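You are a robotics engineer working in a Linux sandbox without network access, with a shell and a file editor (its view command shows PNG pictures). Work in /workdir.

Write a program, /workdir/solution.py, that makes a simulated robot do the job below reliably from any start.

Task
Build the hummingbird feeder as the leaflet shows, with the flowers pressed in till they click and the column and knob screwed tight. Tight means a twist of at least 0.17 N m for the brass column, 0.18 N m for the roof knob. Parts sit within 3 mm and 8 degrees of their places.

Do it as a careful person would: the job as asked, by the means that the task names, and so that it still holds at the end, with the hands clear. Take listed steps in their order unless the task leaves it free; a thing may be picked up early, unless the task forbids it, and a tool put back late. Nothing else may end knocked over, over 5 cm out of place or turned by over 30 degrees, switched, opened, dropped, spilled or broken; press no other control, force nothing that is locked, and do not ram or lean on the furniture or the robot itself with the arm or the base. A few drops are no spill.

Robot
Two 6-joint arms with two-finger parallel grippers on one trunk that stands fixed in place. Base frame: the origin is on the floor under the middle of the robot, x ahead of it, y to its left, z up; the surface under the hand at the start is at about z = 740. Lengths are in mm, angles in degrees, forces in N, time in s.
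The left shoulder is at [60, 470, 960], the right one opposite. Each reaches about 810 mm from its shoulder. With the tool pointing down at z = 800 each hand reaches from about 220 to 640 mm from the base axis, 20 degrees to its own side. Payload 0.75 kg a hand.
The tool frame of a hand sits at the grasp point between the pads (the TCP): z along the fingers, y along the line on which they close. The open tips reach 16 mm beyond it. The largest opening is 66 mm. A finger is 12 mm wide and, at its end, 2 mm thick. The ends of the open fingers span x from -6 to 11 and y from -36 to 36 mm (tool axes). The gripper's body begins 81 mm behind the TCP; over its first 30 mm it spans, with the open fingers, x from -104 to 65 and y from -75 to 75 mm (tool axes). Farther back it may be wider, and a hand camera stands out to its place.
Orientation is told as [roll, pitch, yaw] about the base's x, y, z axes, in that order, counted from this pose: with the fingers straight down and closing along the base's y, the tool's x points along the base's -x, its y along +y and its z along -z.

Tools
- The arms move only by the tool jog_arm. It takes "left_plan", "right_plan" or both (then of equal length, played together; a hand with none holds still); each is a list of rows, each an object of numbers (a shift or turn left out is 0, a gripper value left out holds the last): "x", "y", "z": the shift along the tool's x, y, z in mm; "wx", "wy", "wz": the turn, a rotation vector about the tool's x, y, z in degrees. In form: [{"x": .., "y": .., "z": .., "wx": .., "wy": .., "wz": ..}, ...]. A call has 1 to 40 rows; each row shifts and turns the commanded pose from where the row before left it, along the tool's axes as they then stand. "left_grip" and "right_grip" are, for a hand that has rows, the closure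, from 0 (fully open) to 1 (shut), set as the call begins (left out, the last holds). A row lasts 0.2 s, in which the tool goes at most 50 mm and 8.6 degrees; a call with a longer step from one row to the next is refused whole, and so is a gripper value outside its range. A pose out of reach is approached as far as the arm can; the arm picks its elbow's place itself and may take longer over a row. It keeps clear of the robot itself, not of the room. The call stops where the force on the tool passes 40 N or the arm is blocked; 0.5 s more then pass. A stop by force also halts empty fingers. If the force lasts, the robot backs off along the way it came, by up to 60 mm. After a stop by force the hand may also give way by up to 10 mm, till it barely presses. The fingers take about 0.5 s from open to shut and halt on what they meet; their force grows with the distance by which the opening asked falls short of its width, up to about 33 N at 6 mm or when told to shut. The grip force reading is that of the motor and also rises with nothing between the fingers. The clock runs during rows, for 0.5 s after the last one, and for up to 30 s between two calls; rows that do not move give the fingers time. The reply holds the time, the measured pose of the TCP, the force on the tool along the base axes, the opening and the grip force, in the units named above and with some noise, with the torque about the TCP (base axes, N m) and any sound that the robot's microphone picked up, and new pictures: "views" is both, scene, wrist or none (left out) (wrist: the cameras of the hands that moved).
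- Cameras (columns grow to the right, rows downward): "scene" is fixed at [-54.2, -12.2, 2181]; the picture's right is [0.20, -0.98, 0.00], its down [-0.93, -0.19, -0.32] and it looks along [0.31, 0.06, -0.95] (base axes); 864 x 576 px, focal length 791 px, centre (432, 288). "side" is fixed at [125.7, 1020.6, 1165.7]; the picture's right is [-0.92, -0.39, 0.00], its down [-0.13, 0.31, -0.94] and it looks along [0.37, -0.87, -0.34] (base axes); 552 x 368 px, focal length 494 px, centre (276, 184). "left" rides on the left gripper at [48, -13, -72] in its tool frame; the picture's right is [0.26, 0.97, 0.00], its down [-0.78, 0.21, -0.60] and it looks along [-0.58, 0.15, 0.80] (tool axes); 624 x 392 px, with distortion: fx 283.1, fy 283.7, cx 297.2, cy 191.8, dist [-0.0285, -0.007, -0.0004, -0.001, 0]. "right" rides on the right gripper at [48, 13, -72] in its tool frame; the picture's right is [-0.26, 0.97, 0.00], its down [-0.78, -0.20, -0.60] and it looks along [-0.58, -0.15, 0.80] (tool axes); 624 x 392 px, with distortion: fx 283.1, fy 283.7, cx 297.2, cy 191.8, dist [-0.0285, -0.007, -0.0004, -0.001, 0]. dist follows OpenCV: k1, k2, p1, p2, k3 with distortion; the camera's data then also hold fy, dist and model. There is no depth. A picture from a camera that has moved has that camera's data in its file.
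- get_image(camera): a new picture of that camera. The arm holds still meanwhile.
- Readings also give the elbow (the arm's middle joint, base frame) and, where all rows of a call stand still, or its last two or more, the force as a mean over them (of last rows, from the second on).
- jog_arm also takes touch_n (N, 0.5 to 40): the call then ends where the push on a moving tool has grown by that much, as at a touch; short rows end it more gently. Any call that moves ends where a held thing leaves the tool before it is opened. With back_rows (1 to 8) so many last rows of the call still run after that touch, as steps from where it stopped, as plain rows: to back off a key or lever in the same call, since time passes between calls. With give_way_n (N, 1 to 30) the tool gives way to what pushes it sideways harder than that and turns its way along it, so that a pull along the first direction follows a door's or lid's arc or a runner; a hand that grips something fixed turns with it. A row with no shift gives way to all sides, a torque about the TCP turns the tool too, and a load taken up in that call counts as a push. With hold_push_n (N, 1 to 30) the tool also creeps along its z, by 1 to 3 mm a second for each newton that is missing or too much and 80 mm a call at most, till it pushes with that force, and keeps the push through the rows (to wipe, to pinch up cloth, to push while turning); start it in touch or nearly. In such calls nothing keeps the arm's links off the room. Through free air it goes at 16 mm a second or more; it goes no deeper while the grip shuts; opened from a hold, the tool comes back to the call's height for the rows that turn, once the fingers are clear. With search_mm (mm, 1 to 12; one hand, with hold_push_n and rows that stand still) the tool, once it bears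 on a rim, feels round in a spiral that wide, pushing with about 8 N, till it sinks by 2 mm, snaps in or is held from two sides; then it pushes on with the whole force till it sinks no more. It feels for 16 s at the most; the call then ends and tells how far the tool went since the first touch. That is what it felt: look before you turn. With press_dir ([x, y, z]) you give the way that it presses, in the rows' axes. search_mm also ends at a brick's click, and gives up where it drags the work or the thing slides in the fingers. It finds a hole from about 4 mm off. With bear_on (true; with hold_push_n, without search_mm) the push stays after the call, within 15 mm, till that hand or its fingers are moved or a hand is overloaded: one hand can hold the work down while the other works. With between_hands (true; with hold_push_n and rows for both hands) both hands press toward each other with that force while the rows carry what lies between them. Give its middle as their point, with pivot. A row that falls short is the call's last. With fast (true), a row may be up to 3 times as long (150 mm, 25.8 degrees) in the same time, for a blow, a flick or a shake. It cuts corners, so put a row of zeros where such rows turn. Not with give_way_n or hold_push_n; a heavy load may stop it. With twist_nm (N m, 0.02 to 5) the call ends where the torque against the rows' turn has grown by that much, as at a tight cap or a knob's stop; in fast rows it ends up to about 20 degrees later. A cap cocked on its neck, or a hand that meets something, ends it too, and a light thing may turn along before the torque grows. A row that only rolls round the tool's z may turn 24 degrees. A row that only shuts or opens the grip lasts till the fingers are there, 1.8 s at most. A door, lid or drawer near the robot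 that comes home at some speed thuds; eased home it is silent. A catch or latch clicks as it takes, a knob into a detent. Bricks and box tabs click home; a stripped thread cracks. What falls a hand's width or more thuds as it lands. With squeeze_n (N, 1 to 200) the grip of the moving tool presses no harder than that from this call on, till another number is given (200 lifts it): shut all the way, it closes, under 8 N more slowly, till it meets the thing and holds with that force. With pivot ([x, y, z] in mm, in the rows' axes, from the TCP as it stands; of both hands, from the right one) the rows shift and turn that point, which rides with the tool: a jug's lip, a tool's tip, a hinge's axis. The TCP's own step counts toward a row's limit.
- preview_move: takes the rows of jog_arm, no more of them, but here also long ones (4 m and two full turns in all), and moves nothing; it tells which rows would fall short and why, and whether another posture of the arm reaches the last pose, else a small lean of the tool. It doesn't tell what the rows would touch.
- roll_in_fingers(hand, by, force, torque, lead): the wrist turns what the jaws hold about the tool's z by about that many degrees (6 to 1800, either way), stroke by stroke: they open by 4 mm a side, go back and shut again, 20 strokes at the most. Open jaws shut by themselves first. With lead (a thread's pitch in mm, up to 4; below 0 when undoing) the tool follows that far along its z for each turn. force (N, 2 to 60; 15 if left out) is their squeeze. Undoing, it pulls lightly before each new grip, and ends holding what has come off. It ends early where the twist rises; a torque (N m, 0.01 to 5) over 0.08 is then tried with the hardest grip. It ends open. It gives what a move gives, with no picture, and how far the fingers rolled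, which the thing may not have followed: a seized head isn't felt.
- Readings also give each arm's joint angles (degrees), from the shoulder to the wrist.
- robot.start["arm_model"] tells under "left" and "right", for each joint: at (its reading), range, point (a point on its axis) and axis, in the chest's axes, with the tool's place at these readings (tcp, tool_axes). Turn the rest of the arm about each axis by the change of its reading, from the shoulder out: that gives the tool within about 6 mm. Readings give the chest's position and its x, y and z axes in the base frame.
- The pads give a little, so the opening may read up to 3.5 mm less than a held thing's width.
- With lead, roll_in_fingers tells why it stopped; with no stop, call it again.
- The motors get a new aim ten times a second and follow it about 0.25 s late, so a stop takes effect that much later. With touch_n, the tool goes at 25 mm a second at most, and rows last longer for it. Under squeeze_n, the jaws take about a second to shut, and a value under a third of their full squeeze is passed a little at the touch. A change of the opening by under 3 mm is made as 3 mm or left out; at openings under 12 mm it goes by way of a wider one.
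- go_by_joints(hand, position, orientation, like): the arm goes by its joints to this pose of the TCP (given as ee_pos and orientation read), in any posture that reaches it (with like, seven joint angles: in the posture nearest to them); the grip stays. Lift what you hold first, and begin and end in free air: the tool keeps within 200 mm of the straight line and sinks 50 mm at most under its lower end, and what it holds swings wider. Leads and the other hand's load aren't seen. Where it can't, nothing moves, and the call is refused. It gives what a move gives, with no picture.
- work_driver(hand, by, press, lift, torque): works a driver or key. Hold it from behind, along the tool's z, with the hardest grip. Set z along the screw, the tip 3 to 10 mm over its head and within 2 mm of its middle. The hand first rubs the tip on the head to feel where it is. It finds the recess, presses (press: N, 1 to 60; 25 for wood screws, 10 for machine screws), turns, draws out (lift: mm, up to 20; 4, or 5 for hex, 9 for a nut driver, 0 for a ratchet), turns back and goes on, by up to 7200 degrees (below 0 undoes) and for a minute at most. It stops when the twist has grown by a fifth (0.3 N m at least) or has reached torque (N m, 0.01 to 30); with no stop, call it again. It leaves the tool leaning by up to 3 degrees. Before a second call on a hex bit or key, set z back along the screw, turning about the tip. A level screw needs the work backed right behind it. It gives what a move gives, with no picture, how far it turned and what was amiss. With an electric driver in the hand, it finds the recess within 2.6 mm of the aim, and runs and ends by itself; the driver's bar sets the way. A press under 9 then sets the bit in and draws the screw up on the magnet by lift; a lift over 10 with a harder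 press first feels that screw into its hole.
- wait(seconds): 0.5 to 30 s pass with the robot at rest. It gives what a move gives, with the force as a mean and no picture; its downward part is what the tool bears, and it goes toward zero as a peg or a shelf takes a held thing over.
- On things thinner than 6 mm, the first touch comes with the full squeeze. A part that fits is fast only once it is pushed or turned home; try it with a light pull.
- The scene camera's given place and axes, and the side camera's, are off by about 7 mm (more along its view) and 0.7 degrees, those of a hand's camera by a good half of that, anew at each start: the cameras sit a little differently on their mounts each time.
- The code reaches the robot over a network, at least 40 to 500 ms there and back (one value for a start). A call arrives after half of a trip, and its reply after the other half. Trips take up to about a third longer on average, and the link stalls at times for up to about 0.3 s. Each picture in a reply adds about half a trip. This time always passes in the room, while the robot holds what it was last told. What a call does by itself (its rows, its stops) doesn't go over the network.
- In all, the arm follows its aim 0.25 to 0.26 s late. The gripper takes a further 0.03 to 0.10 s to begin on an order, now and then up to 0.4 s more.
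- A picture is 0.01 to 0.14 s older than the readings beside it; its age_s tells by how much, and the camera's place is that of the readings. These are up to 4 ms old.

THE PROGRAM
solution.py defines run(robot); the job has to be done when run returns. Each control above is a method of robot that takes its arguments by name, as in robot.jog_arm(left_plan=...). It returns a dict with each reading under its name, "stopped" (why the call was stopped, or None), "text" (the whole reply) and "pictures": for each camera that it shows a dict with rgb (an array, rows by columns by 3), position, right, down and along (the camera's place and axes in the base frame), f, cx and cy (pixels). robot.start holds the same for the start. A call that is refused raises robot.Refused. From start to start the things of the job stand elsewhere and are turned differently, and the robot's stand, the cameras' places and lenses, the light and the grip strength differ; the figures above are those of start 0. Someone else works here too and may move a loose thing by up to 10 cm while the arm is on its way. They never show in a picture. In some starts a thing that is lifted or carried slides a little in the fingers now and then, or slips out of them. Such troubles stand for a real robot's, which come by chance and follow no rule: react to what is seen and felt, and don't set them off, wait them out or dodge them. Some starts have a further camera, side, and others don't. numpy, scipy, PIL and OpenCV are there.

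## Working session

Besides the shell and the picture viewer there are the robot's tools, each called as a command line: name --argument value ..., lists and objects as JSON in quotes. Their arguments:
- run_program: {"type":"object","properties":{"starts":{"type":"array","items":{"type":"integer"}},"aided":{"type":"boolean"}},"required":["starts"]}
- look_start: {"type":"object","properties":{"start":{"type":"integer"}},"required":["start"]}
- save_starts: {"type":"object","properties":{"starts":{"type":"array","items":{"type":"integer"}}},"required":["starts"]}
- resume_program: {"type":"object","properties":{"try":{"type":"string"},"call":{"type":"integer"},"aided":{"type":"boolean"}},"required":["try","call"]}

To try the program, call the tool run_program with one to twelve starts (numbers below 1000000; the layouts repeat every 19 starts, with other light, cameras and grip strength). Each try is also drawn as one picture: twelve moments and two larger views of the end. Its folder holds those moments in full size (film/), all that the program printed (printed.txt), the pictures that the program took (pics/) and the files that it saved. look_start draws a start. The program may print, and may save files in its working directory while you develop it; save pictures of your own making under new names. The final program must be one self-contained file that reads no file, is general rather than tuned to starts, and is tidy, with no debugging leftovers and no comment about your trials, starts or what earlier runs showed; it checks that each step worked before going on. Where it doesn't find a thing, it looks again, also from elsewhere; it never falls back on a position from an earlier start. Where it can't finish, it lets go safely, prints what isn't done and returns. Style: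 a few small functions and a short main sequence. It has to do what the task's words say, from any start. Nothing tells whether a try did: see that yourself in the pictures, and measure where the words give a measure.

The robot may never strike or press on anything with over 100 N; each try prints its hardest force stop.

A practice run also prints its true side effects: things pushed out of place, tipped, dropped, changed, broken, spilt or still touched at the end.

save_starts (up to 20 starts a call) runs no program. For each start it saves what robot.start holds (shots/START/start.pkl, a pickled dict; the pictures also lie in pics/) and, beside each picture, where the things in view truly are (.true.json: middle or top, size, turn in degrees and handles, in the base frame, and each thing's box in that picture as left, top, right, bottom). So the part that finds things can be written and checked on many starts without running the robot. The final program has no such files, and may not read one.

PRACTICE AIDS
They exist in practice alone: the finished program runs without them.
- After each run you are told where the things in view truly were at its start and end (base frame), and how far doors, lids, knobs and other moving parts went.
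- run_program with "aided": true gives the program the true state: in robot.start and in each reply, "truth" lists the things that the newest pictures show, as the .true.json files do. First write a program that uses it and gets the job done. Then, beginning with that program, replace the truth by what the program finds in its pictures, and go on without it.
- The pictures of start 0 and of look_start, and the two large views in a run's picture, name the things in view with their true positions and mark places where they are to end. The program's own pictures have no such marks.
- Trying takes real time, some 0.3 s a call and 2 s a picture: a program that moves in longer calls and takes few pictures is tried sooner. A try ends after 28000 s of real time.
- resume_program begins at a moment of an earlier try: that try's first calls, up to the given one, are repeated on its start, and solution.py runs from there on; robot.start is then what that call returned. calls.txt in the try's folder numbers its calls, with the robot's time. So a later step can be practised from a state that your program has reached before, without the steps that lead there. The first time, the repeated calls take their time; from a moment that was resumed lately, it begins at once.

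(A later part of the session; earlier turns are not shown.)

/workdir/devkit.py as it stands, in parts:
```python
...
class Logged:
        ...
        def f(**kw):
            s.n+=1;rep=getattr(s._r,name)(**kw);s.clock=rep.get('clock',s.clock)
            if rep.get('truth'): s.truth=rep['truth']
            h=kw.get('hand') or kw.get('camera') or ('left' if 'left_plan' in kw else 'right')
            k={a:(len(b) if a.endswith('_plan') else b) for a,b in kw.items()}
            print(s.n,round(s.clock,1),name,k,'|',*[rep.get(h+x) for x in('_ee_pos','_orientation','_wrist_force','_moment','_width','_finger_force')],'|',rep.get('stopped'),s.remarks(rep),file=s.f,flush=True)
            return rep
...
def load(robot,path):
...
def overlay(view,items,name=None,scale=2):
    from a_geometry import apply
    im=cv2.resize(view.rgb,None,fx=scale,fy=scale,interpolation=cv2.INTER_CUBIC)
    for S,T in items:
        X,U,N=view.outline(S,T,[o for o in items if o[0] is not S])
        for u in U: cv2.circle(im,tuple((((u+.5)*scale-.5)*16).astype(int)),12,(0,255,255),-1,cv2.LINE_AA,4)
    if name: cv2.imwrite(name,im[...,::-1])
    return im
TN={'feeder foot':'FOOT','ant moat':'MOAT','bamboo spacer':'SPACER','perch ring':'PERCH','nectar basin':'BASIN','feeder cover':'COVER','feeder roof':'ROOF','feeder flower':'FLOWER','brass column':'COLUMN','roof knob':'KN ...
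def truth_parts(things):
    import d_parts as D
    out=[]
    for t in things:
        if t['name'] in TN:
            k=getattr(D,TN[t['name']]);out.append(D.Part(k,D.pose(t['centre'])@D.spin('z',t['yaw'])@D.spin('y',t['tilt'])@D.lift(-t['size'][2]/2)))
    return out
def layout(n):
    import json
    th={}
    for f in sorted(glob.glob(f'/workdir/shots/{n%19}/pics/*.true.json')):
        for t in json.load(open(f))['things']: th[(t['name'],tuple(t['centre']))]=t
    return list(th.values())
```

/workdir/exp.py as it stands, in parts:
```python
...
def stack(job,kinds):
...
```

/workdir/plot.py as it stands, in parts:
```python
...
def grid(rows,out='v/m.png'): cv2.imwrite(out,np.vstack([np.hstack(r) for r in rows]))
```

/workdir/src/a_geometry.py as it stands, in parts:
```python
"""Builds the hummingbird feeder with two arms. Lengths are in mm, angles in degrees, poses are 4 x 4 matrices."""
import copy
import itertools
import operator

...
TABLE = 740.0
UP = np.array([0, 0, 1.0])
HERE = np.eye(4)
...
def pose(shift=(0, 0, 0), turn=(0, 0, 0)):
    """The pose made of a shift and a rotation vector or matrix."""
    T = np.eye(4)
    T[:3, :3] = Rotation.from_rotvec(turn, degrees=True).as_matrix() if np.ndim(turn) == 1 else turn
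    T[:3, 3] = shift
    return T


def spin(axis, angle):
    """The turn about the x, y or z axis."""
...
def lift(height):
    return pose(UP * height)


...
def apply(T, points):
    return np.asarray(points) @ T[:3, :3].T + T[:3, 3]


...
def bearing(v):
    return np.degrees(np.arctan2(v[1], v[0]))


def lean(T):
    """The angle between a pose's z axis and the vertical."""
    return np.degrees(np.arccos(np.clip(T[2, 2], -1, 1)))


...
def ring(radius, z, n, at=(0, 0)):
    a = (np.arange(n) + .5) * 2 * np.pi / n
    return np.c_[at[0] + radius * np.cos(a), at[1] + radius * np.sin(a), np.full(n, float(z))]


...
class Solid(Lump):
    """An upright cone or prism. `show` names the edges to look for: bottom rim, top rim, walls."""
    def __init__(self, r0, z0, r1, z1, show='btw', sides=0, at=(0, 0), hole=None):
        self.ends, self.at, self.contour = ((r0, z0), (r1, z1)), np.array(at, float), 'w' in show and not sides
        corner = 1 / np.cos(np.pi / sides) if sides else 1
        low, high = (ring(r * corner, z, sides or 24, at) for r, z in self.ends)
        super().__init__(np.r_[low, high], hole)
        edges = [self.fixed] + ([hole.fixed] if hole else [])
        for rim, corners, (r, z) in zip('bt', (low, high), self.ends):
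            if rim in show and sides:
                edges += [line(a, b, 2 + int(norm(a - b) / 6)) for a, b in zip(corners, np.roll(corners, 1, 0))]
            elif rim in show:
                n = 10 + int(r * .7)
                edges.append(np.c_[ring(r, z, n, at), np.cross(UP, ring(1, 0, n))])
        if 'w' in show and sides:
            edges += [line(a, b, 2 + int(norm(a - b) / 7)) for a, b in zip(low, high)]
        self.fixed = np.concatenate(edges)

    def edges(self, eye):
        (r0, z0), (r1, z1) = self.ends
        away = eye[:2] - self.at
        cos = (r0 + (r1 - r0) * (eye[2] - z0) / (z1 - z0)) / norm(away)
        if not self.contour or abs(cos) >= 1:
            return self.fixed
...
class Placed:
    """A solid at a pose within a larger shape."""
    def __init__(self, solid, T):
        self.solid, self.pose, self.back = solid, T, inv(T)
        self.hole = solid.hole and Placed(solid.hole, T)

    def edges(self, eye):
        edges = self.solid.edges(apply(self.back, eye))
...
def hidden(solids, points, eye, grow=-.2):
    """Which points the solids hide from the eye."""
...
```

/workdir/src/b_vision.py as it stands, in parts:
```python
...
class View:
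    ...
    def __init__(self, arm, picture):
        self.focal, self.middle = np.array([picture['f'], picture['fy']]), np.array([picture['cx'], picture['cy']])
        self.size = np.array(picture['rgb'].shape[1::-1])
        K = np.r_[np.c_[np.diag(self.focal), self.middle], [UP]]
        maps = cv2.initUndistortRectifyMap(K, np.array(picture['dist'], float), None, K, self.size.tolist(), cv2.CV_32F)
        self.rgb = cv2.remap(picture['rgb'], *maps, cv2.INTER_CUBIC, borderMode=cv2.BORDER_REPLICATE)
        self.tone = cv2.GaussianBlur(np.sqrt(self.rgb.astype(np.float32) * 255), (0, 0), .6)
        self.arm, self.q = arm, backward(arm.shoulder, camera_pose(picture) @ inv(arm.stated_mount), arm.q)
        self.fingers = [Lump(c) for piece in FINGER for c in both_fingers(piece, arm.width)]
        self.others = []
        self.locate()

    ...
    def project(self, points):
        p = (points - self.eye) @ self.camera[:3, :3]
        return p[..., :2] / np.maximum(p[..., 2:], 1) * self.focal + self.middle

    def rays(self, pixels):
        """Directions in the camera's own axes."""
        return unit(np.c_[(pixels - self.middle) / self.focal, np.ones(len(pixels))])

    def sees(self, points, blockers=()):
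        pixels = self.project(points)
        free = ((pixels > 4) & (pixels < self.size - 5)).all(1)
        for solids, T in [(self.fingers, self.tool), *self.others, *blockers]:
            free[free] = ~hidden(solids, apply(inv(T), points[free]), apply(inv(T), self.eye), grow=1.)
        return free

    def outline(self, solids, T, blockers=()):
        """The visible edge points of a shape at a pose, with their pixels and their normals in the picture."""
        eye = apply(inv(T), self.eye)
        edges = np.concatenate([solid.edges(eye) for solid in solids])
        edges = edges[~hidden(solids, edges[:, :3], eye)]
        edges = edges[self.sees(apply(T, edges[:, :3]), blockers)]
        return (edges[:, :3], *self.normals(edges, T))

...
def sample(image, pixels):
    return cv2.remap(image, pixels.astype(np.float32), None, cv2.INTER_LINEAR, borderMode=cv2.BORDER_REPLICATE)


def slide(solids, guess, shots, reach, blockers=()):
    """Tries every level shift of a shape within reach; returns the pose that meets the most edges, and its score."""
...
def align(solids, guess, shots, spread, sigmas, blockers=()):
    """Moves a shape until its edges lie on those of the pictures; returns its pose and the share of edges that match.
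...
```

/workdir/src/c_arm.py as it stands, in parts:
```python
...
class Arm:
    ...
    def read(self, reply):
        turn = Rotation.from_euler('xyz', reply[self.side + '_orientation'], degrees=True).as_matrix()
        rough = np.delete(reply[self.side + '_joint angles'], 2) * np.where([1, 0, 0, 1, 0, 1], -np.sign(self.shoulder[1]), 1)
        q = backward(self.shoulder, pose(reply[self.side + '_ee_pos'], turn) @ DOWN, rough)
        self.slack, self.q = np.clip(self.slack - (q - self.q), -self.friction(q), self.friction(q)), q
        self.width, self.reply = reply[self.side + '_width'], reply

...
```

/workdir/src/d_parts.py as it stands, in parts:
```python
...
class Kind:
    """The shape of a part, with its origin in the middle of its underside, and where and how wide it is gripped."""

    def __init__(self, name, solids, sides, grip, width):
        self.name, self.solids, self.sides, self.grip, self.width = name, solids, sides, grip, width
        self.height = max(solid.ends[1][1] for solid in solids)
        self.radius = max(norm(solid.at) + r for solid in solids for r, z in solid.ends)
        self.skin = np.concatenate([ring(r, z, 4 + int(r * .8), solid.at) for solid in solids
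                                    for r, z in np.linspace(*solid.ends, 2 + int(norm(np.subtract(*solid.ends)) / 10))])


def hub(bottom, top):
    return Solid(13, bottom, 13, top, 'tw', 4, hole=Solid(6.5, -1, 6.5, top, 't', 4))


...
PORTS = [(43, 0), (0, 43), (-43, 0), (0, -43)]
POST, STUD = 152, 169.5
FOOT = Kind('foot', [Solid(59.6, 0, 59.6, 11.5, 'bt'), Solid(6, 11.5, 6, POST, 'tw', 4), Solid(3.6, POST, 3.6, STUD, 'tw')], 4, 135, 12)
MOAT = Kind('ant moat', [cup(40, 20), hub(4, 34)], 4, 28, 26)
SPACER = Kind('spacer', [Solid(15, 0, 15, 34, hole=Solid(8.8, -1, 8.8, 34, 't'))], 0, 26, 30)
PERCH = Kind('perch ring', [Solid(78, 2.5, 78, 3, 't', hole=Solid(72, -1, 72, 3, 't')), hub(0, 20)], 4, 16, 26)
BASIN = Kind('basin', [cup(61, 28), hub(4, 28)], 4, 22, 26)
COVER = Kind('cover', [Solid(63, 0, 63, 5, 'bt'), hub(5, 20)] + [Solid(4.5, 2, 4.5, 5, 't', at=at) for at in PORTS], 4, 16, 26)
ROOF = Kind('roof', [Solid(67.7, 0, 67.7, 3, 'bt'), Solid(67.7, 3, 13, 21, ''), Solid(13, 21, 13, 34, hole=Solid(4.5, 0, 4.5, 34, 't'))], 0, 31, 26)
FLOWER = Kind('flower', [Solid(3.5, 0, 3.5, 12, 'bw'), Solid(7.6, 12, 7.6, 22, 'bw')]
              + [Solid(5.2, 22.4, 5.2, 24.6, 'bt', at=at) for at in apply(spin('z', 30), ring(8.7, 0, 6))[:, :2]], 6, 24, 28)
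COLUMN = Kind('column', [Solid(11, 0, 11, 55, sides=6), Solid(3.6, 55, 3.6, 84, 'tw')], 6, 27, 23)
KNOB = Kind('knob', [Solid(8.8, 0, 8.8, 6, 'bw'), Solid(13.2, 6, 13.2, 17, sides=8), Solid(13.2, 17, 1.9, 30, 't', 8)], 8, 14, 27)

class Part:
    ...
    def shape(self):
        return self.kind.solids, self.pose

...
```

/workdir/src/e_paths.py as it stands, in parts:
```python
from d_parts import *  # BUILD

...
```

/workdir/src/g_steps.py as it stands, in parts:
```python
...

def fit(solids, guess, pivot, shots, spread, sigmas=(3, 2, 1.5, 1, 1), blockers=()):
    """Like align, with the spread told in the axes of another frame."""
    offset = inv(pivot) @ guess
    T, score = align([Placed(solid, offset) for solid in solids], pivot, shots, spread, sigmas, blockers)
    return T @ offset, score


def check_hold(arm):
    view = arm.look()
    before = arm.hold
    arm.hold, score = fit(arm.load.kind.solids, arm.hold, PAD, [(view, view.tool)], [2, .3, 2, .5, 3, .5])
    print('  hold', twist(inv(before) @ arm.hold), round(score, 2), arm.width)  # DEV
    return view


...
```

View /workdir/v/m.png

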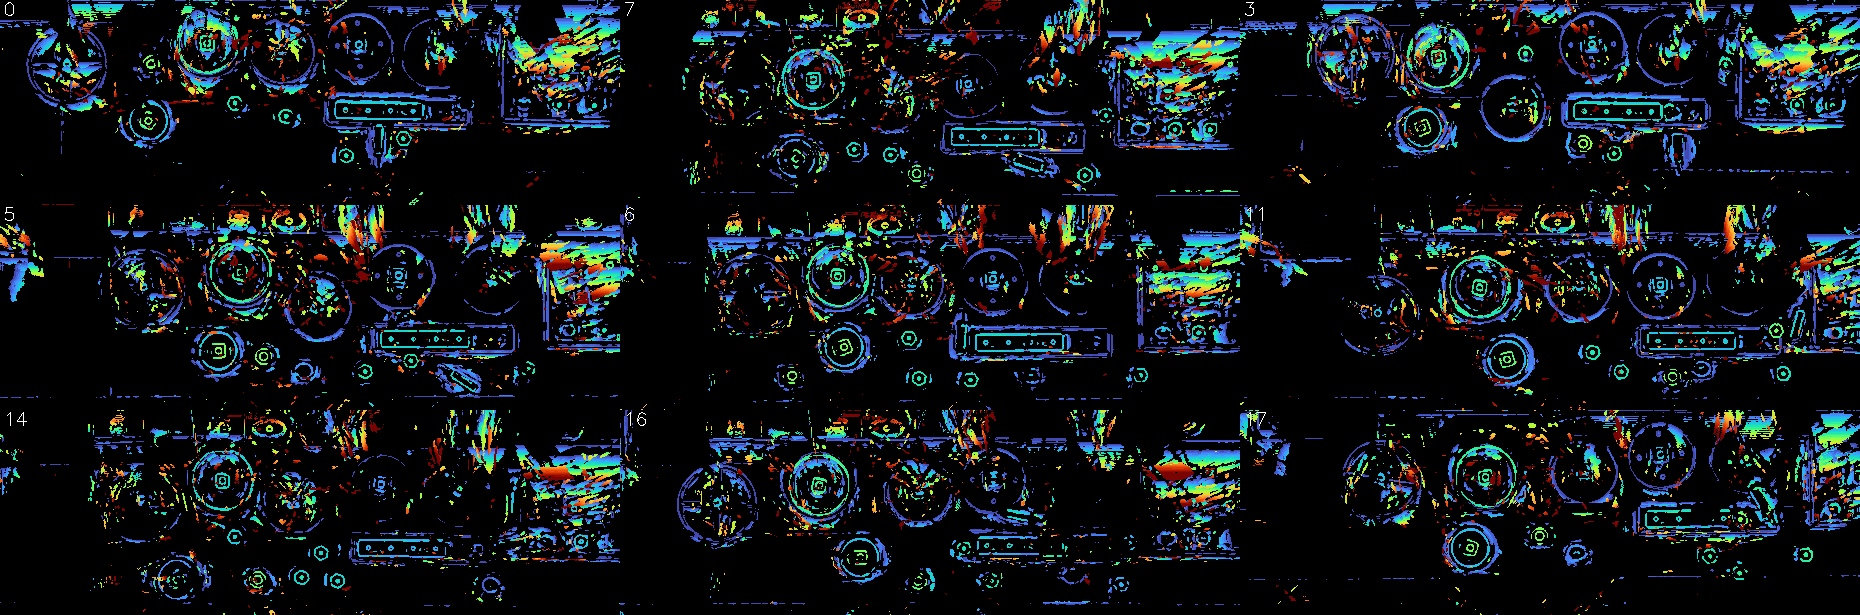

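```bash
cd /workdir; python3 - <<'E'
import re
s=open('src/d_parts.py').read()
s=s.replace('''    """The shape of a part, with its origin in the middle of its underside, and where and how wide it is gripped."""

    def __init__(self, name, solids, sides, grip, width):
        self.name, self.solids, self.sides, self.grip, self.width = name, solids, sides, grip, width
''','''    """A sort of part: its shape (origin in the middle of the underside), symmetry, colour, the height and width at
    which it is gripped, and the tilts at which it can lie."""

    def __init__(self, name, solids, sides, colour, grip, width, tilts=(0,)):
        self.name, self.solids, self.sides, self.colour = name, solids, sides, np.array(colour, float)
        self.grip, self.width, self.tilts = grip, width, tilts
''')
s=s.replace('''

def hub(''','''
    def resting(self, tilt, yaw):
        """A pose on the table, with the middle of the part over the origin."""
        T = spin('z', yaw) @ spin('y', tilt) @ spin('z', 22.5 * (self.sides == 8) + 30 * (self.sides == 6)) @ lift(-self.height / 2)
        return lift(TABLE - apply(T, self.skin)[:, 2].min()) @ T


def hub(''')
for a,b in (("'tw')], 4, 135, 12)","'tw')], 4, (58, 82, 29), 135, 12)"),("hub(4, 34)], 4, 28, 26)","hub(4, 34)], 4, (14, 45, 58), 28, 26)"),
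 ("], 0, 26, 30)","], 0, (150, 110, 40), 26, 30, (0, 90))"),("hub(0, 20)], 4, 16, 26)","hub(0, 20)], 4, (40, 32, 14), 16, 26)"),
 ("hub(4, 28)], 4, 22, 26)","hub(4, 28)], 4, (152, 127, 80), 22, 26)"),("PORTS], 4, 16, 26)","PORTS], 4, (186, 44, 10), 16, 26)"),
 ("], 0, 31, 26)","], 0, (48, 132, 63), 31, 26)"),("], 6, 24, 28)","], 6, (215, 158, 30), 24, 28, (0, 65, 180))"),
 ("'tw')], 6, 27, 23)","'tw')], 6, (180, 120, 8), 27, 23, (0, 90))"),("8)], 8, 14, 27)","8)], 8, (200, 46, 20), 14, 27, (0, 90, 139))")):
    assert a in s,a; s=s.replace(a,b)
open('src/d_parts.py','w').write(s)
E
cat > src/d_search.py <<'E'
from d_parts import *  # BUILD


# ---------------------------------------------------------------- finding things

CELL, STEP = 2.0, 3.0
XS, YS = np.arange(170, 720, CELL), np.arange(-700, 660, CELL)
RIM = 42  # cells that are left out at the grid's border


def likeness(rgb, colour):
    """How well colours agree with one, from 0 to 1, whatever the light."""
    rgb, colour = rgb + 8., colour + 8.
    total = rgb.sum(-1)
    off = ((rgb / total[..., None] - colour / colour.sum()) ** 2).sum(-1) / .06 ** 2 + (np.log(total / colour.sum()) / .5) ** 2
    return 1 / (1 + off / 2)


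def layer(views, height):
    """Lays the views on a level plane: gives their mean colour, the edges that they agree on, and their number.

    An edge is a complex number with twice the angle of its normal.
    """
    count = colour = slope = np.float32(0)
    for view in views:
        H = view.lens @ inv(view.camera)[:3] @ [[0, CELL, XS[0]], [CELL, 0, YS[0]], [0, 0, TABLE + height], [0, 0, 1]]
        tone, seen = (cv2.warpPerspective(image, H, (len(YS), len(XS)), flags=cv2.INTER_LINEAR | cv2.WARP_INVERSE_MAP)
                      for image in (view.tone, view.clear))
        seen[np.hypot(XS[:, None] - view.eye[0], YS - view.eye[1]) > 1.6 * (view.eye[2] - TABLE - height)] = 0
        change = cv2.merge([cv2.Sobel(tone, -1, 0, 1), cv2.Sobel(tone, -1, 1, 0)])
        strength = np.sqrt(cv2.blur(np.einsum('ijk,ijk->ij', change, change), (3, 3)) + 600)
        count, colour, slope = count + seen, colour + tone * seen[..., None], slope + change * (seen / strength)[..., None]
    share = 1 / np.maximum(count, 1).astype(np.float32)[..., None]
    return (colour * share) ** 2 / 255, (((slope[..., :3] + 1j * slope[..., 3:]) * share) ** 2).sum(2), count


def gather(stack, points, weights):
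    """The weighted mean of a stack of layers at some points, for every place of these points' origin on the grid."""
    total = 0
    for (x, y, z), weight in zip(points, weights):
        i, j, k = RIM + round(x / CELL), RIM + round(y / CELL), int(np.clip(round((z - TABLE) / STEP), 0, len(stack) - 1))
        total = total + weight * stack[k][i:i + len(XS) - 2 * RIM, j:j + len(YS) - 2 * RIM]
    return total.real / len(points)


def guesses(kind, layers, count):
    """The poses at which a part's colour and its outline from above fit the layers best."""
    eye, found = np.array([0, 0, 1e5]), []
    colours = [likeness(colour, kind.colour).astype(np.float32) for colour, edges, n in layers]
    for tilt, rise in itertools.product(kind.tilts, (0, 8) if kind.radius < 20 else (0,)):
        poses, scores = [], []
        for yaw in np.arange(0, 360 if tilt % 180 else 360 / (kind.sides or 360), 15):
            T = lift(rise) @ kind.resting(tilt, yaw)
            edges = np.concatenate([solid.edges(apply(inv(T), eye)) for solid in kind.solids])
            edges, skin = (p[~hidden(kind.solids, p[:, :3], apply(inv(T), eye)) & (apply(T, p[:, :3])[:, 2] < TABLE + 45)] for p in (edges, kind.skin))
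            edges, skin = edges[::1 + len(edges) // 70], skin[::1 + len(skin) // 25]
            along = (edges[:, 3:] @ T[:2, :3].T @ [1, -1j]).astype(np.complex64)
            scores.append(gather([e for c, e, n in layers], apply(T, edges[:, :3]), -along ** 2) + .4 * gather(colours, apply(T, skin), [1] * len(skin)))
            poses.append(T)
        best, which = np.max(scores, 0), np.argmax(scores, 0)
        peaks = np.argwhere(best >= cv2.dilate(best, np.ones((9, 9))))
        found += [(best[i, j], pose([XS[RIM + i], YS[RIM + j], 0]) @ poses[which[i, j]])
                  for i, j in peaks[np.argsort(-best[tuple(peaks.T)])[:count]]]
    return sorted(found, key=first, reverse=True)


def fit(solids, guess, pivot, shots, spread, sigmas=(3, 2, 1.5, 1, 1), blockers=()):
    """Like align, with the spread told in the axes of another frame."""
    offset = inv(pivot) @ guess
    T, score = align([Placed(solid, offset) for solid in solids], pivot, shots, spread, sigmas, blockers)
    return T @ offset, score


def colour_match(kind, T, views):
    skins = [kind.skin[~hidden(kind.solids, kind.skin, apply(inv(T), view.eye))] for view in views]
    pixels = [view.project(apply(T, skin))[view.sees(apply(T, skin))] for view, skin in zip(views, skins)]
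    return np.concatenate([likeness(sample(view.rgb, p[None])[0], kind.colour) for view, p in zip(views, pixels) if len(p)] + [[0]]).mean()


def confirm(kind, T, views):
    """Fits a part to the views that show it; gives how well its edges and its colour agree, and its pose."""
    middle = apply(T, UP * kind.height / 2)
    views = [view for view in views if view.sees(apply(T, kind.skin[::5])).any() and norm(view.eye - middle) < 480]
    rock = .5 if kind.radius > 20 else 3
    T, score = fit(kind.solids, T, pose(middle), [(view, HERE) for view in views], [3, 3, 2, rock, rock, 7], (4, 3, 2, 1.5, 1, 1))
    return score, colour_match(kind, T, views), T
E
python3 - <<'E'
s=open('/workdir/src/b_vision.py').read()
s=s.replace("""        K = np.r_[np.c_[np.diag(self.focal), self.middle], [UP]]
        maps""","""        self.lens = K = np.r_[np.c_[np.diag(self.focal), self.middle], [UP]]
        maps""")
s=s.replace("""    def outline(self, solids, T, blockers=()):""","""    @functools.cached_property
    def clear(self):
        \"\"\"1 for the pixels that the hands don't cover, else 0.\"\"\"
        pixels = np.stack(np.meshgrid(*(np.arange(2., n, 4) for n in self.size)), -1)
        free = self.sees(apply(self.camera, 300 * self.rays(pixels.reshape(-1, 2)))).reshape(pixels.shape[:2])
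        return cv2.erode(cv2.resize(np.float32(free), self.size.tolist(), interpolation=cv2.INTER_NEAREST), np.ones((9, 9)))

    def outline(self, solids, T, blockers=()):""")
open('/workdir/src/b_vision.py','w').write(s)
s=open('/workdir/src/a_geometry.py').read().replace("import copy\n","import copy\nimport functools\n");open('/workdir/src/a_geometry.py','w').write(s)
s=open('/workdir/src/e_paths.py').read().replace("from d_parts","from d_search");open('/workdir/src/e_paths.py','w').write(s)
s=open('/workdir/src/g_steps.py').read()
a=s.index('def fit(');b=s.index('def check_hold');open('/workdir/src/g_steps.py','w').write(s[:a]+s[b:])
E
cat > sw.py <<'E'
from exp import *
import time
PATHS={0:'runs/008_start0',7:'runs/024_start7',**{n:f'runs/025_start{n}' for n in(3,5,6,11,14,16,17)}}
def J(n):
    job=load(None,PATHS[n]+'/state_survey.pkl')
    for v in job.views: v.lens=np.r_[np.c_[np.diag(v.focal),v.middle],[UP]]
    return job
KINDS=[FOOT,MOAT,SPACER,PERCH,BASIN,COVER,ROOF,FLOWER,COLUMN,KNOB]
def istrue(n,k,T):
    import d_parts as DP
    m=apply(T,UP*k.height/2);return any(getattr(DP,TN.get(t['name'],'POST')) is k and norm((m-t['centre'])[:2])<14 and abs(lean(T)-t['tilt'])<20 for t in layout(n))
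E
cat > t3.py <<'E'
from sw import *
for n in map(int,sys.argv[1:]):
    job=J(n);t=time.time();L=[layer(job.views,h) for h in np.arange(0,46,STEP)];t1=time.time()
    for k in KINDS:
        t2=time.time();G=guesses(k,L,6 if k is FLOWER else 2)[:12 if k is FLOWER else 4];t3=time.time()
        print(n,k.name[:6].ljust(6),*['%s%.2f/%.2f/%.2f(%d)'%('*'*istrue(n,k,r[2]),g,*r[:2],lean(r[2])) for g,T in G for r in [confirm(k,T,job.views)]],'t %.1f %.1f'%(t3-t2,time.time()-t3))
    print('layers',t1-t)
E
python3 t3.py 17 & python3 t3.py 5 > /tmp/o5; wait; cat /tmp/o5
```

```text
17 foot   *0.60/0.63/0.39(0) *0.59/0.39/0.35(0) t 0.4 0.3
17 ant mo *0.76/0.76/0.30(0) 0.34/0.35/0.07(0) t 0.3 0.2
17 spacer *0.89/0.86/0.69(0) *0.61/0.86/0.69(0) 0.59/0.37/0.38(2) 0.58/0.53/0.59(91) t 1.3 0.3
17 perch  *1.12/0.81/0.45(0) 0.52/0.36/0.16(2) t 0.3 0.2
17 basin  *0.91/0.84/0.59(0) 0.50/0.27/0.74(0) t 0.3 0.3
17 cover  *0.85/0.90/0.40(0) 0.41/0.36/0.03(1) t 0.3 0.3
17 roof   *0.84/0.80/0.48(0) 0.65/0.48/0.04(1) t 0.2 0.2
17 flower *0.60/0.70/0.73(2) *0.60/0.74/0.62(0) *0.57/0.72/0.67(1) 0.55/0.49/0.27(62) 0.55/0.54/0.29(63) 0.52/0.54/0.33(62) 0.52/0.54/0.28(61) 0.52/0.49/0.32(62) 0.52/0.60/0.35(65) 0.51/0.55/0.40(63) 0.51/0.29/0.32(175) *0.51/0.73/0.67(1) t 1.5 0.7
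5 foot   *0.59/0.41/0.37(0) 0.50/0.35/0.24(0) t 0.3 0.2
5 ant mo *0.81/0.70/0.32(0) 0.44/0.30/0.40(0) t 0.3 0.1
5 spacer *0.85/0.79/0.63(0) 0.73/0.51/0.67(93) 0.73/0.50/0.66(93) 0.72/0.50/0.64(90) t 1.1 0.2
5 perch  *1.06/0.74/0.62(0) 0.54/0.33/0.22(1) t 0.3 0.2
5 basin  *0.87/0.74/0.60(0) 0.44/0.20/0.68(0) t 0.3 0.2
5 cover  *1.07/0.85/0.40(0) 0.39/0.31/0.03(0) t 0.3 0.2
5 roof   *0.99/0.75/0.44(0) 0.59/0.27/0.17(1) t 0.2 0.2
5 flower *0.62/0.67/0.66(3) *0.59/0.66/0.59(3) *0.59/0.69/0.65(1) 0.54/0.23/0.33(5) *0.53/0.71/0.60(0) *0.49/0.68/0.47(0) 0.48/0.30/0.30(2) 0.47/0.43/0.35(69) *0.47/0.68/0.47(2) 0.46/0.21/0.30(1) 0.45/0.38/0.37(69) 0.44/0.44/0.52(175) t 1.3 0.8/workdir/src/a_geometry.py:141: RuntimeWarning: divide by zero encountered in scalar divide
  cos = (r0 + (r1 - r0) * (eye[2] - z0) / (z1 - z0)) / norm(away)
/workdir/src/a_geometry.py:141: RuntimeWarning: divide by zero encountered in scalar divide
  cos = (r0 + (r1 - r0) * (eye[2] - z0) / (z1 - z0)) / norm(away)
Traceback (most recent call last):
  File "/workdir/t3.py", line 5, in <module>
    t2=time.time();G=guesses(k,L,6 if k is FLOWER else 2)[:12 if k is FLOWER else 4];t3=time.time()
                     ~~~~~~~^^^^^^^^^^^^^^^^^^^^^^^^^^^^^
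  File "/workdir/src/d_search.py", line 58, in guesses
    scores.append(gather([e for c, e, n in layers], apply(T, edges[:, :3]), -along ** 2) + .4 * gather(colours, apply(T, skin), [1] * len(skin)))
                                                                                                ~~~~~~^^^^^^^^^^^^^^^^^^^^^^^^^^^^^^^^^^^^^^^^^^
  File "/workdir/src/d_search.py", line 43, in gather
    return total.real / len(points)
           ~~~~~~~~~~~^~~~~~~~~~~~~
ZeroDivisionError: division by zero
Traceback (most recent call last):
  File "/workdir/t3.py", line 5, in <module>
    t2=time.time();G=guesses(k,L,6 if k is FLOWER else 2)[:12 if k is FLOWER else 4];t3=time.time()
                     ~~~~~~~^^^^^^^^^^^^^^^^^^^^^^^^^^^^^
  File "/workdir/src/d_search.py", line 58, in guesses
    scores.append(gather([e for c, e, n in layers], apply(T, edges[:, :3]), -along ** 2) + .4 * gather(colours, apply(T, skin), [1] * len(skin)))
                                                                                                ~~~~~~^^^^^^^^^^^^^^^^^^^^^^^^^^^^^^^^^^^^^^^^^^
  File "/workdir/src/d_search.py", line 43, in gather
    return total.real / len(points)
           ~~~~~~~~~~~^~~~~~~~~~~~~
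ZeroDivisionError: division by zero
```

```bash
cd /workdir; cat > t4.py <<'E'
from sw import *
ims=[]
for n in (11,3):
  job=J(n);p=[p for p in truth_parts(layout(n)) if p.kind is PERCH][0];shots=[(v,HERE) for v in job.views]
  T,s=slide(PERCH.solids,p.pose,shots,12);s,c,T=confirm(PERCH,T,job.views);print(s,T[:3,3],bearing(T[:,0]))
  k=0
  for v in job.views:
    u=v.project(T[:3,3][None])[0]
    if 100<u[0]<520 and 100<u[1]<290 and v.sees(T[:3,3][None])[0] and k<3:
        im=overlay(v,[(PERCH.solids,T)],scale=3);x,y=(u*3).astype(int);ims.append((255*(im[y-270:y+270,x-300:x+300]/255)**.6).astype(np.uint8));k+=1
cv2.imwrite('v/m.png',np.hstack(ims[:3])[...,::-1])
E
python3 t4.py
```

```text
0.8133510397062106 [422.21 323.18 740.19] -36.08935137372414
0.7994374758333084 [531.82 370.1  743.01] -89.77491416208791
```

View /workdir/v/m.png

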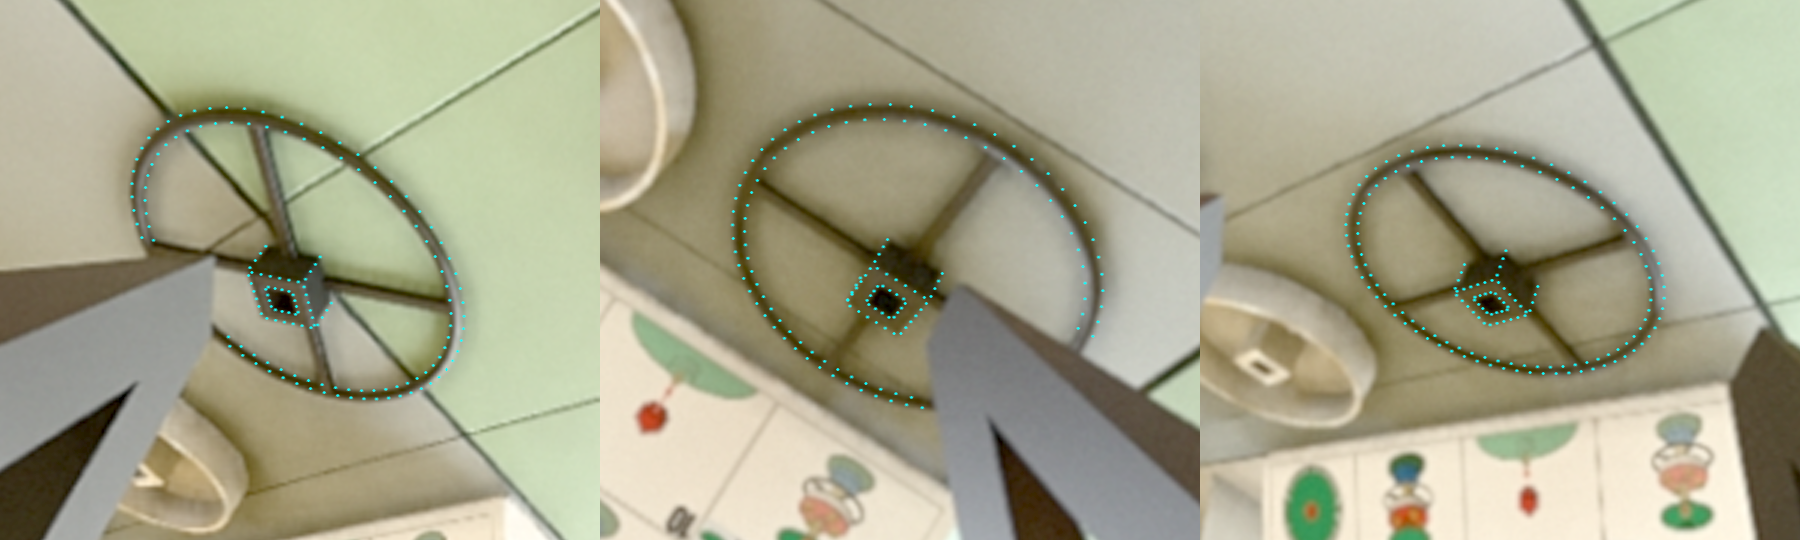

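```bash
cd /workdir; python3 - <<'E'
s=open('src/a_geometry.py').read()
s=s.replace("""        self.fixed = np.concatenate(edges)

""","""        self.fixed = np.concatenate(edges)
        profile = [(r0, z0), (r1, z1)] + [(0, z1)] * ('t' in show and not hole)
        self.skin = np.concatenate([ring(r, z, 3 + int(r * .9), at) for a, b in zip(profile, profile[1:])
                                    for r, z in np.linspace(a, b, 2 + int(norm(np.subtract(a, b)) / 9))])
        self.core = ring((r0 + r1) / 4 + (hole.ends[0][0] / 2 if hole else 0), (z0 + z1) / 2, 2 + int(r0 / 3), at)

""")
s=s.replace("/ (z1 - z0)) / norm(away)","/ (z1 - z0)) / (norm(away) + 1e-9)")
s=s.replace("""        self.hole = solid.hole and Placed(solid.hole, T)
""","""        self.hole = solid.hole and Placed(solid.hole, T)
        self.skin, self.core = apply(T, solid.skin), apply(T, solid.core)
""")
open('src/a_geometry.py','w').write(s)
s=open('src/d_parts.py').read()
a=s.index("        self.height = max(solid");b=s.index("\n    def resting")
s=s[:a]+"""        self.skin, self.core = np.concatenate([solid.skin for solid in solids]), np.concatenate([solid.core for solid in solids])
        self.height, self.radius = self.skin[:, 2].max(), norm(self.skin[:, :2], axis=1).max()
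"""+s[b:]
s=s.replace("hub(0, 20)], 4,","hub(0, 20), *SPOKES], 4,")
s=s.replace("POST, STUD =","SPOKES = [Placed(Solid(2.5, 13, 2.5, 72, 'w'), lift(2.5) @ spin('z', angle) @ spin('y', 90)) for angle in (0, 90, 180, 270)]\nPOST, STUD =")
open('src/d_parts.py','w').write(s)
s=open('src/d_search.py').read()
a=s.index("            edges, skin = (p[");b=s.index("            poses.append(T)")
s=s[:a]+"""            edges = edges[~hidden(kind.solids, edges[:, :3], apply(inv(T), eye))]
            edges, core = edges[::1 + len(edges) // 70], kind.core[::1 + len(kind.core) // 20]
            along = (edges[:, 3:] @ T[:2, :3].T @ [1, -1j]).astype(np.complex64)
            scores.append(gather([e for c, e, n in layers], apply(T, edges[:, :3]), -along ** 2)
                          + .6 * gather(colours, apply(T, core), [1] * len(core)))
"""+s[b:]
a=s.index("def colour_match");b=s.index("def confirm")
s=s[:a]+"""def colour_match(kind, T, views):
    core = apply(T, kind.core)
    found = [likeness(sample(view.rgb, view.project(core)[None])[0], kind.colour)[view.sees(core)] for view in views]
    return np.concatenate(found + [[0]]).mean()


"""+s[b:]
s=s.replace("view.sees(apply(T, kind.skin[::5])).any()","view.sees(apply(T, kind.core)).any()")
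open('src/d_search.py','w').write(s)
E
python3 t3.py 17 3 14 > /tmp/o1 & python3 t3.py 5 16 11 > /tmp/o5; wait; cat /tmp/o1 /tmp/o5 | grep -E "flower|column|knob|spacer|perch"
```

```text
17 spacer *1.00/0.86/0.63(0) 0.78/0.52/0.48(93) 0.77/0.37/0.54(1) 0.76/0.47/0.87(97) t 0.8 0.1
17 perch  *1.15/0.74/0.48(0) 0.47/0.34/0.14(2) t 0.2 0.2
17 flower *0.85/0.74/0.78(0) *0.83/0.72/0.82(1) *0.79/0.69/0.84(2) *0.76/0.73/0.82(1) *0.76/0.73/0.84(1) *0.75/0.72/0.85(1) *0.70/0.73/0.78(2) *0.68/0.49/0.79(4) 0.67/0.40/0.68(178) 0.66/0.55/0.40(63) 0.66/0.42/0.65(179) 0.64/0.41/0.47(59) t 1.0 0.7
17 column *0.74/0.60/0.79(88) 0.69/0.45/0.76(91) 0.68/0.40/0.80(91) 0.60/0.35/0.60(0) t 0.9 0.2
17 knob   0.85/0.55/0.78(143) *0.85/0.75/0.80(0) *0.79/0.73/0.80(0) 0.71/0.47/0.83(138) t 1.3 0.3
3 spacer *0.96/0.82/0.66(0) *0.91/0.82/0.66(0) 0.77/0.27/0.80(92) 0.76/0.27/0.38(5) t 0.9 0.3
3 perch  *1.07/0.79/0.56(0) 0.48/0.29/0.41(0) t 0.2 0.3
3 flower *0.77/0.66/0.51(1) *0.73/0.67/0.64(2) 0.67/0.57/0.61(176) 0.65/0.38/0.50(61) 0.64/0.38/0.48(57) *0.63/0.61/0.50(1) *0.63/0.51/0.64(63) 0.62/0.31/0.56(58) *0.62/0.55/0.61(64) 0.61/0.31/0.56(62) 0.61/0.40/0.49(51) 0.60/0.31/0.52(63) t 1.1 0.8
3 column *0.79/0.52/0.75(91) *0.73/0.39/0.79(91) 0.72/0.40/0.80(89) *0.68/0.34/0.78(91) t 0.8 0.2
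3 knob   *0.77/0.67/0.66(1) 0.74/0.50/0.67(141) 0.67/0.45/0.69(136) 0.67/0.41/0.52(1) t 1.3 0.2
14 spacer *1.40/0.87/0.70(0) 0.91/0.58/0.56(90) 0.89/0.54/0.51(89) 0.89/0.56/0.58(90) t 0.8 0.1
14 perch  *0.93/0.79/0.59(0) 0.53/0.34/0.44(0) t 0.2 0.2
14 flower *1.08/0.71/0.81(1) *0.98/0.72/0.82(1) *0.96/0.72/0.78(0) *0.88/0.72/0.70(2) *0.62/0.54/0.67(4) *0.61/0.51/0.71(2) 0.61/0.66/0.63(67) 0.60/0.58/0.20(2) 0.60/0.35/0.57(57) 0.60/0.36/0.58(68) 0.59/0.43/0.60(176) 0.58/0.41/0.59(173) t 1.0 0.9
14 column 0.73/0.42/0.76(87) *0.72/0.58/0.78(88) 0.71/0.43/0.82(90) 0.61/0.37/0.62(1) t 0.8 0.2
14 knob   *0.86/0.73/0.81(1) 0.84/0.56/0.81(141) 0.71/0.45/0.78(86) *0.69/0.56/0.75(3) t 1.2 0.2
5 spacer *0.99/0.79/0.65(0) 0.88/0.52/0.70(92) 0.87/0.54/0.73(90) 0.87/0.48/0.58(93) t 0.8 0.1
5 perch  *1.05/0.72/0.50(0) 0.54/0.27/0.50(0) t 0.2 0.2
5 flower *0.89/0.67/0.82(3) *0.84/0.66/0.82(3) *0.80/0.69/0.82(1) *0.78/0.71/0.82(0) *0.68/0.68/0.60(0) *0.64/0.67/0.58(2) 0.60/0.23/0.31(5) 0.57/0.44/0.61(176) 0.56/0.56/0.56(176) 0.56/0.46/0.64(63) 0.55/0.34/0.66(176) 0.55/0.43/0.37(68) t 1.1 0.8
5 column *0.67/0.59/0.73(91) *0.67/0.45/0.80(87) *0.64/0.37/0.76(89) 0.59/0.32/0.48(0) t 0.9 0.2
5 knob   *0.82/0.67/0.73(1) *0.78/0.67/0.73(1) 0.78/0.50/0.70(141) 0.67/0.52/0.71(142) t 1.4 0.2
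16 spacer *1.04/0.72/0.56(0) 0.85/0.54/0.48(92) 0.84/0.55/0.51(93) 0.83/0.56/0.39(94) t 1.0 0.1
16 perch  *1.01/0.82/0.54(0) 0.54/0.35/0.32(0) t 0.3 0.2
16 flower *0.76/0.65/0.69(1) *0.70/0.56/0.55(2) 0.64/0.56/0.61(69) *0.62/0.55/0.65(1) *0.62/0.53/0.54(3) 0.58/0.57/0.66(68) 0.56/0.32/0.44(63) 0.56/0.47/0.62(59) 0.56/0.31/0.41(66) 0.54/0.42/0.41(62) 0.53/0.45/0.58(65) 0.53/0.40/0.43(64) t 1.1 0.8
16 column *0.67/0.45/0.73(92) *0.66/0.43/0.80(92) 0.60/0.35/0.45(2) 0.59/0.35/0.54(2) t 0.8 0.2
16 knob   *0.65/0.50/0.75(3) 0.65/0.32/0.84(2) 0.65/0.46/0.72(140) 0.64/0.28/0.77(90) t 1.3 0.2
11 spacer *1.20/0.80/0.71(0) 0.85/0.31/0.68(5) 0.85/0.45/0.60(89) *0.84/0.56/0.71(1) t 0.9 0.1
11 perch  *1.14/0.73/0.63(0) 0.48/0.26/0.37(0) t 0.2 0.2
11 flower *0.87/0.65/0.68(2) *0.85/0.62/0.56(3) *0.78/0.66/0.57(2) *0.73/0.64/0.68(1) *0.71/0.64/0.55(3) *0.70/0.66/0.56(2) 0.64/0.43/0.64(173) 0.62/0.45/0.49(61) 0.60/0.45/0.52(58) *0.59/0.63/0.55(1) 0.57/0.38/0.57(1) 0.57/0.41/0.58(179) t 1.0 0.8
11 column *0.72/0.54/0.69(90) *0.62/0.38/0.71(91) 0.51/0.31/0.68(90) 0.45/0.32/0.40(0) t 0.9 0.2
11 knob   *0.80/0.68/0.71(0) 0.78/0.55/0.66(139) *0.74/0.64/0.70(0) 0.69/0.28/0.68(90) t 1.2 0.2
```

```bash
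cd /workdir; cat >> sw.py <<'E'
def crops(views,kind,T,n=6,half=(110,80),scale=4):
    m=apply(T,UP*kind.height/2);ims=[]
    for v in sorted(views,key=lambda v:norm(v.eye-m)):
        u=v.project(m[None])[0]
        if v.sees(m[None])[0] and len(ims)<n:
            im=overlay(v,[(kind.solids,T)],scale=scale);ims.append(cv2.getRectSubPix(im,(2*half[0],2*half[1]),tuple(u*scale)))
    return np.hstack(ims+[ims[0]*0]*(n-len(ims)))[...,::-1]
E
cat > t4.py <<'E'
from sw import *
rows=[]
for n in (16,3,14,5):
    job=J(n);L=[layer(job.views,h) for h in np.arange(0,46,STEP)]
    s,c,T=max([confirm(COLUMN,T,job.views) for g,T in guesses(COLUMN,L,3)[:6]],key=first);print(n,s,T[:3,3],T[:3,2],T[2,:2])
    rows.append(crops(job.views,COLUMN,T,5,(190,150)))
cv2.imwrite('v/m.png',np.vstack(rows))
E
python3 t4.py
```

```text
16 0.4478390156554193 [ 416.92 -246.84  759.4 ] [ 0.27  0.96 -0.05] [-0.83  0.56]
3 0.5240680248575695 [ 370.89 -276.81  753.02] [-1.   -0.01 -0.03] [-0.83  0.55]
14 0.5814163729588602 [ 363.48 -398.51  755.75] [ 0.25 -0.97  0.03] [-0.83  0.55]
5 0.5916776300910213 [ 270.21 -351.77  751.08] [ 0.53  0.85 -0.02] [-0.89  0.46]
```

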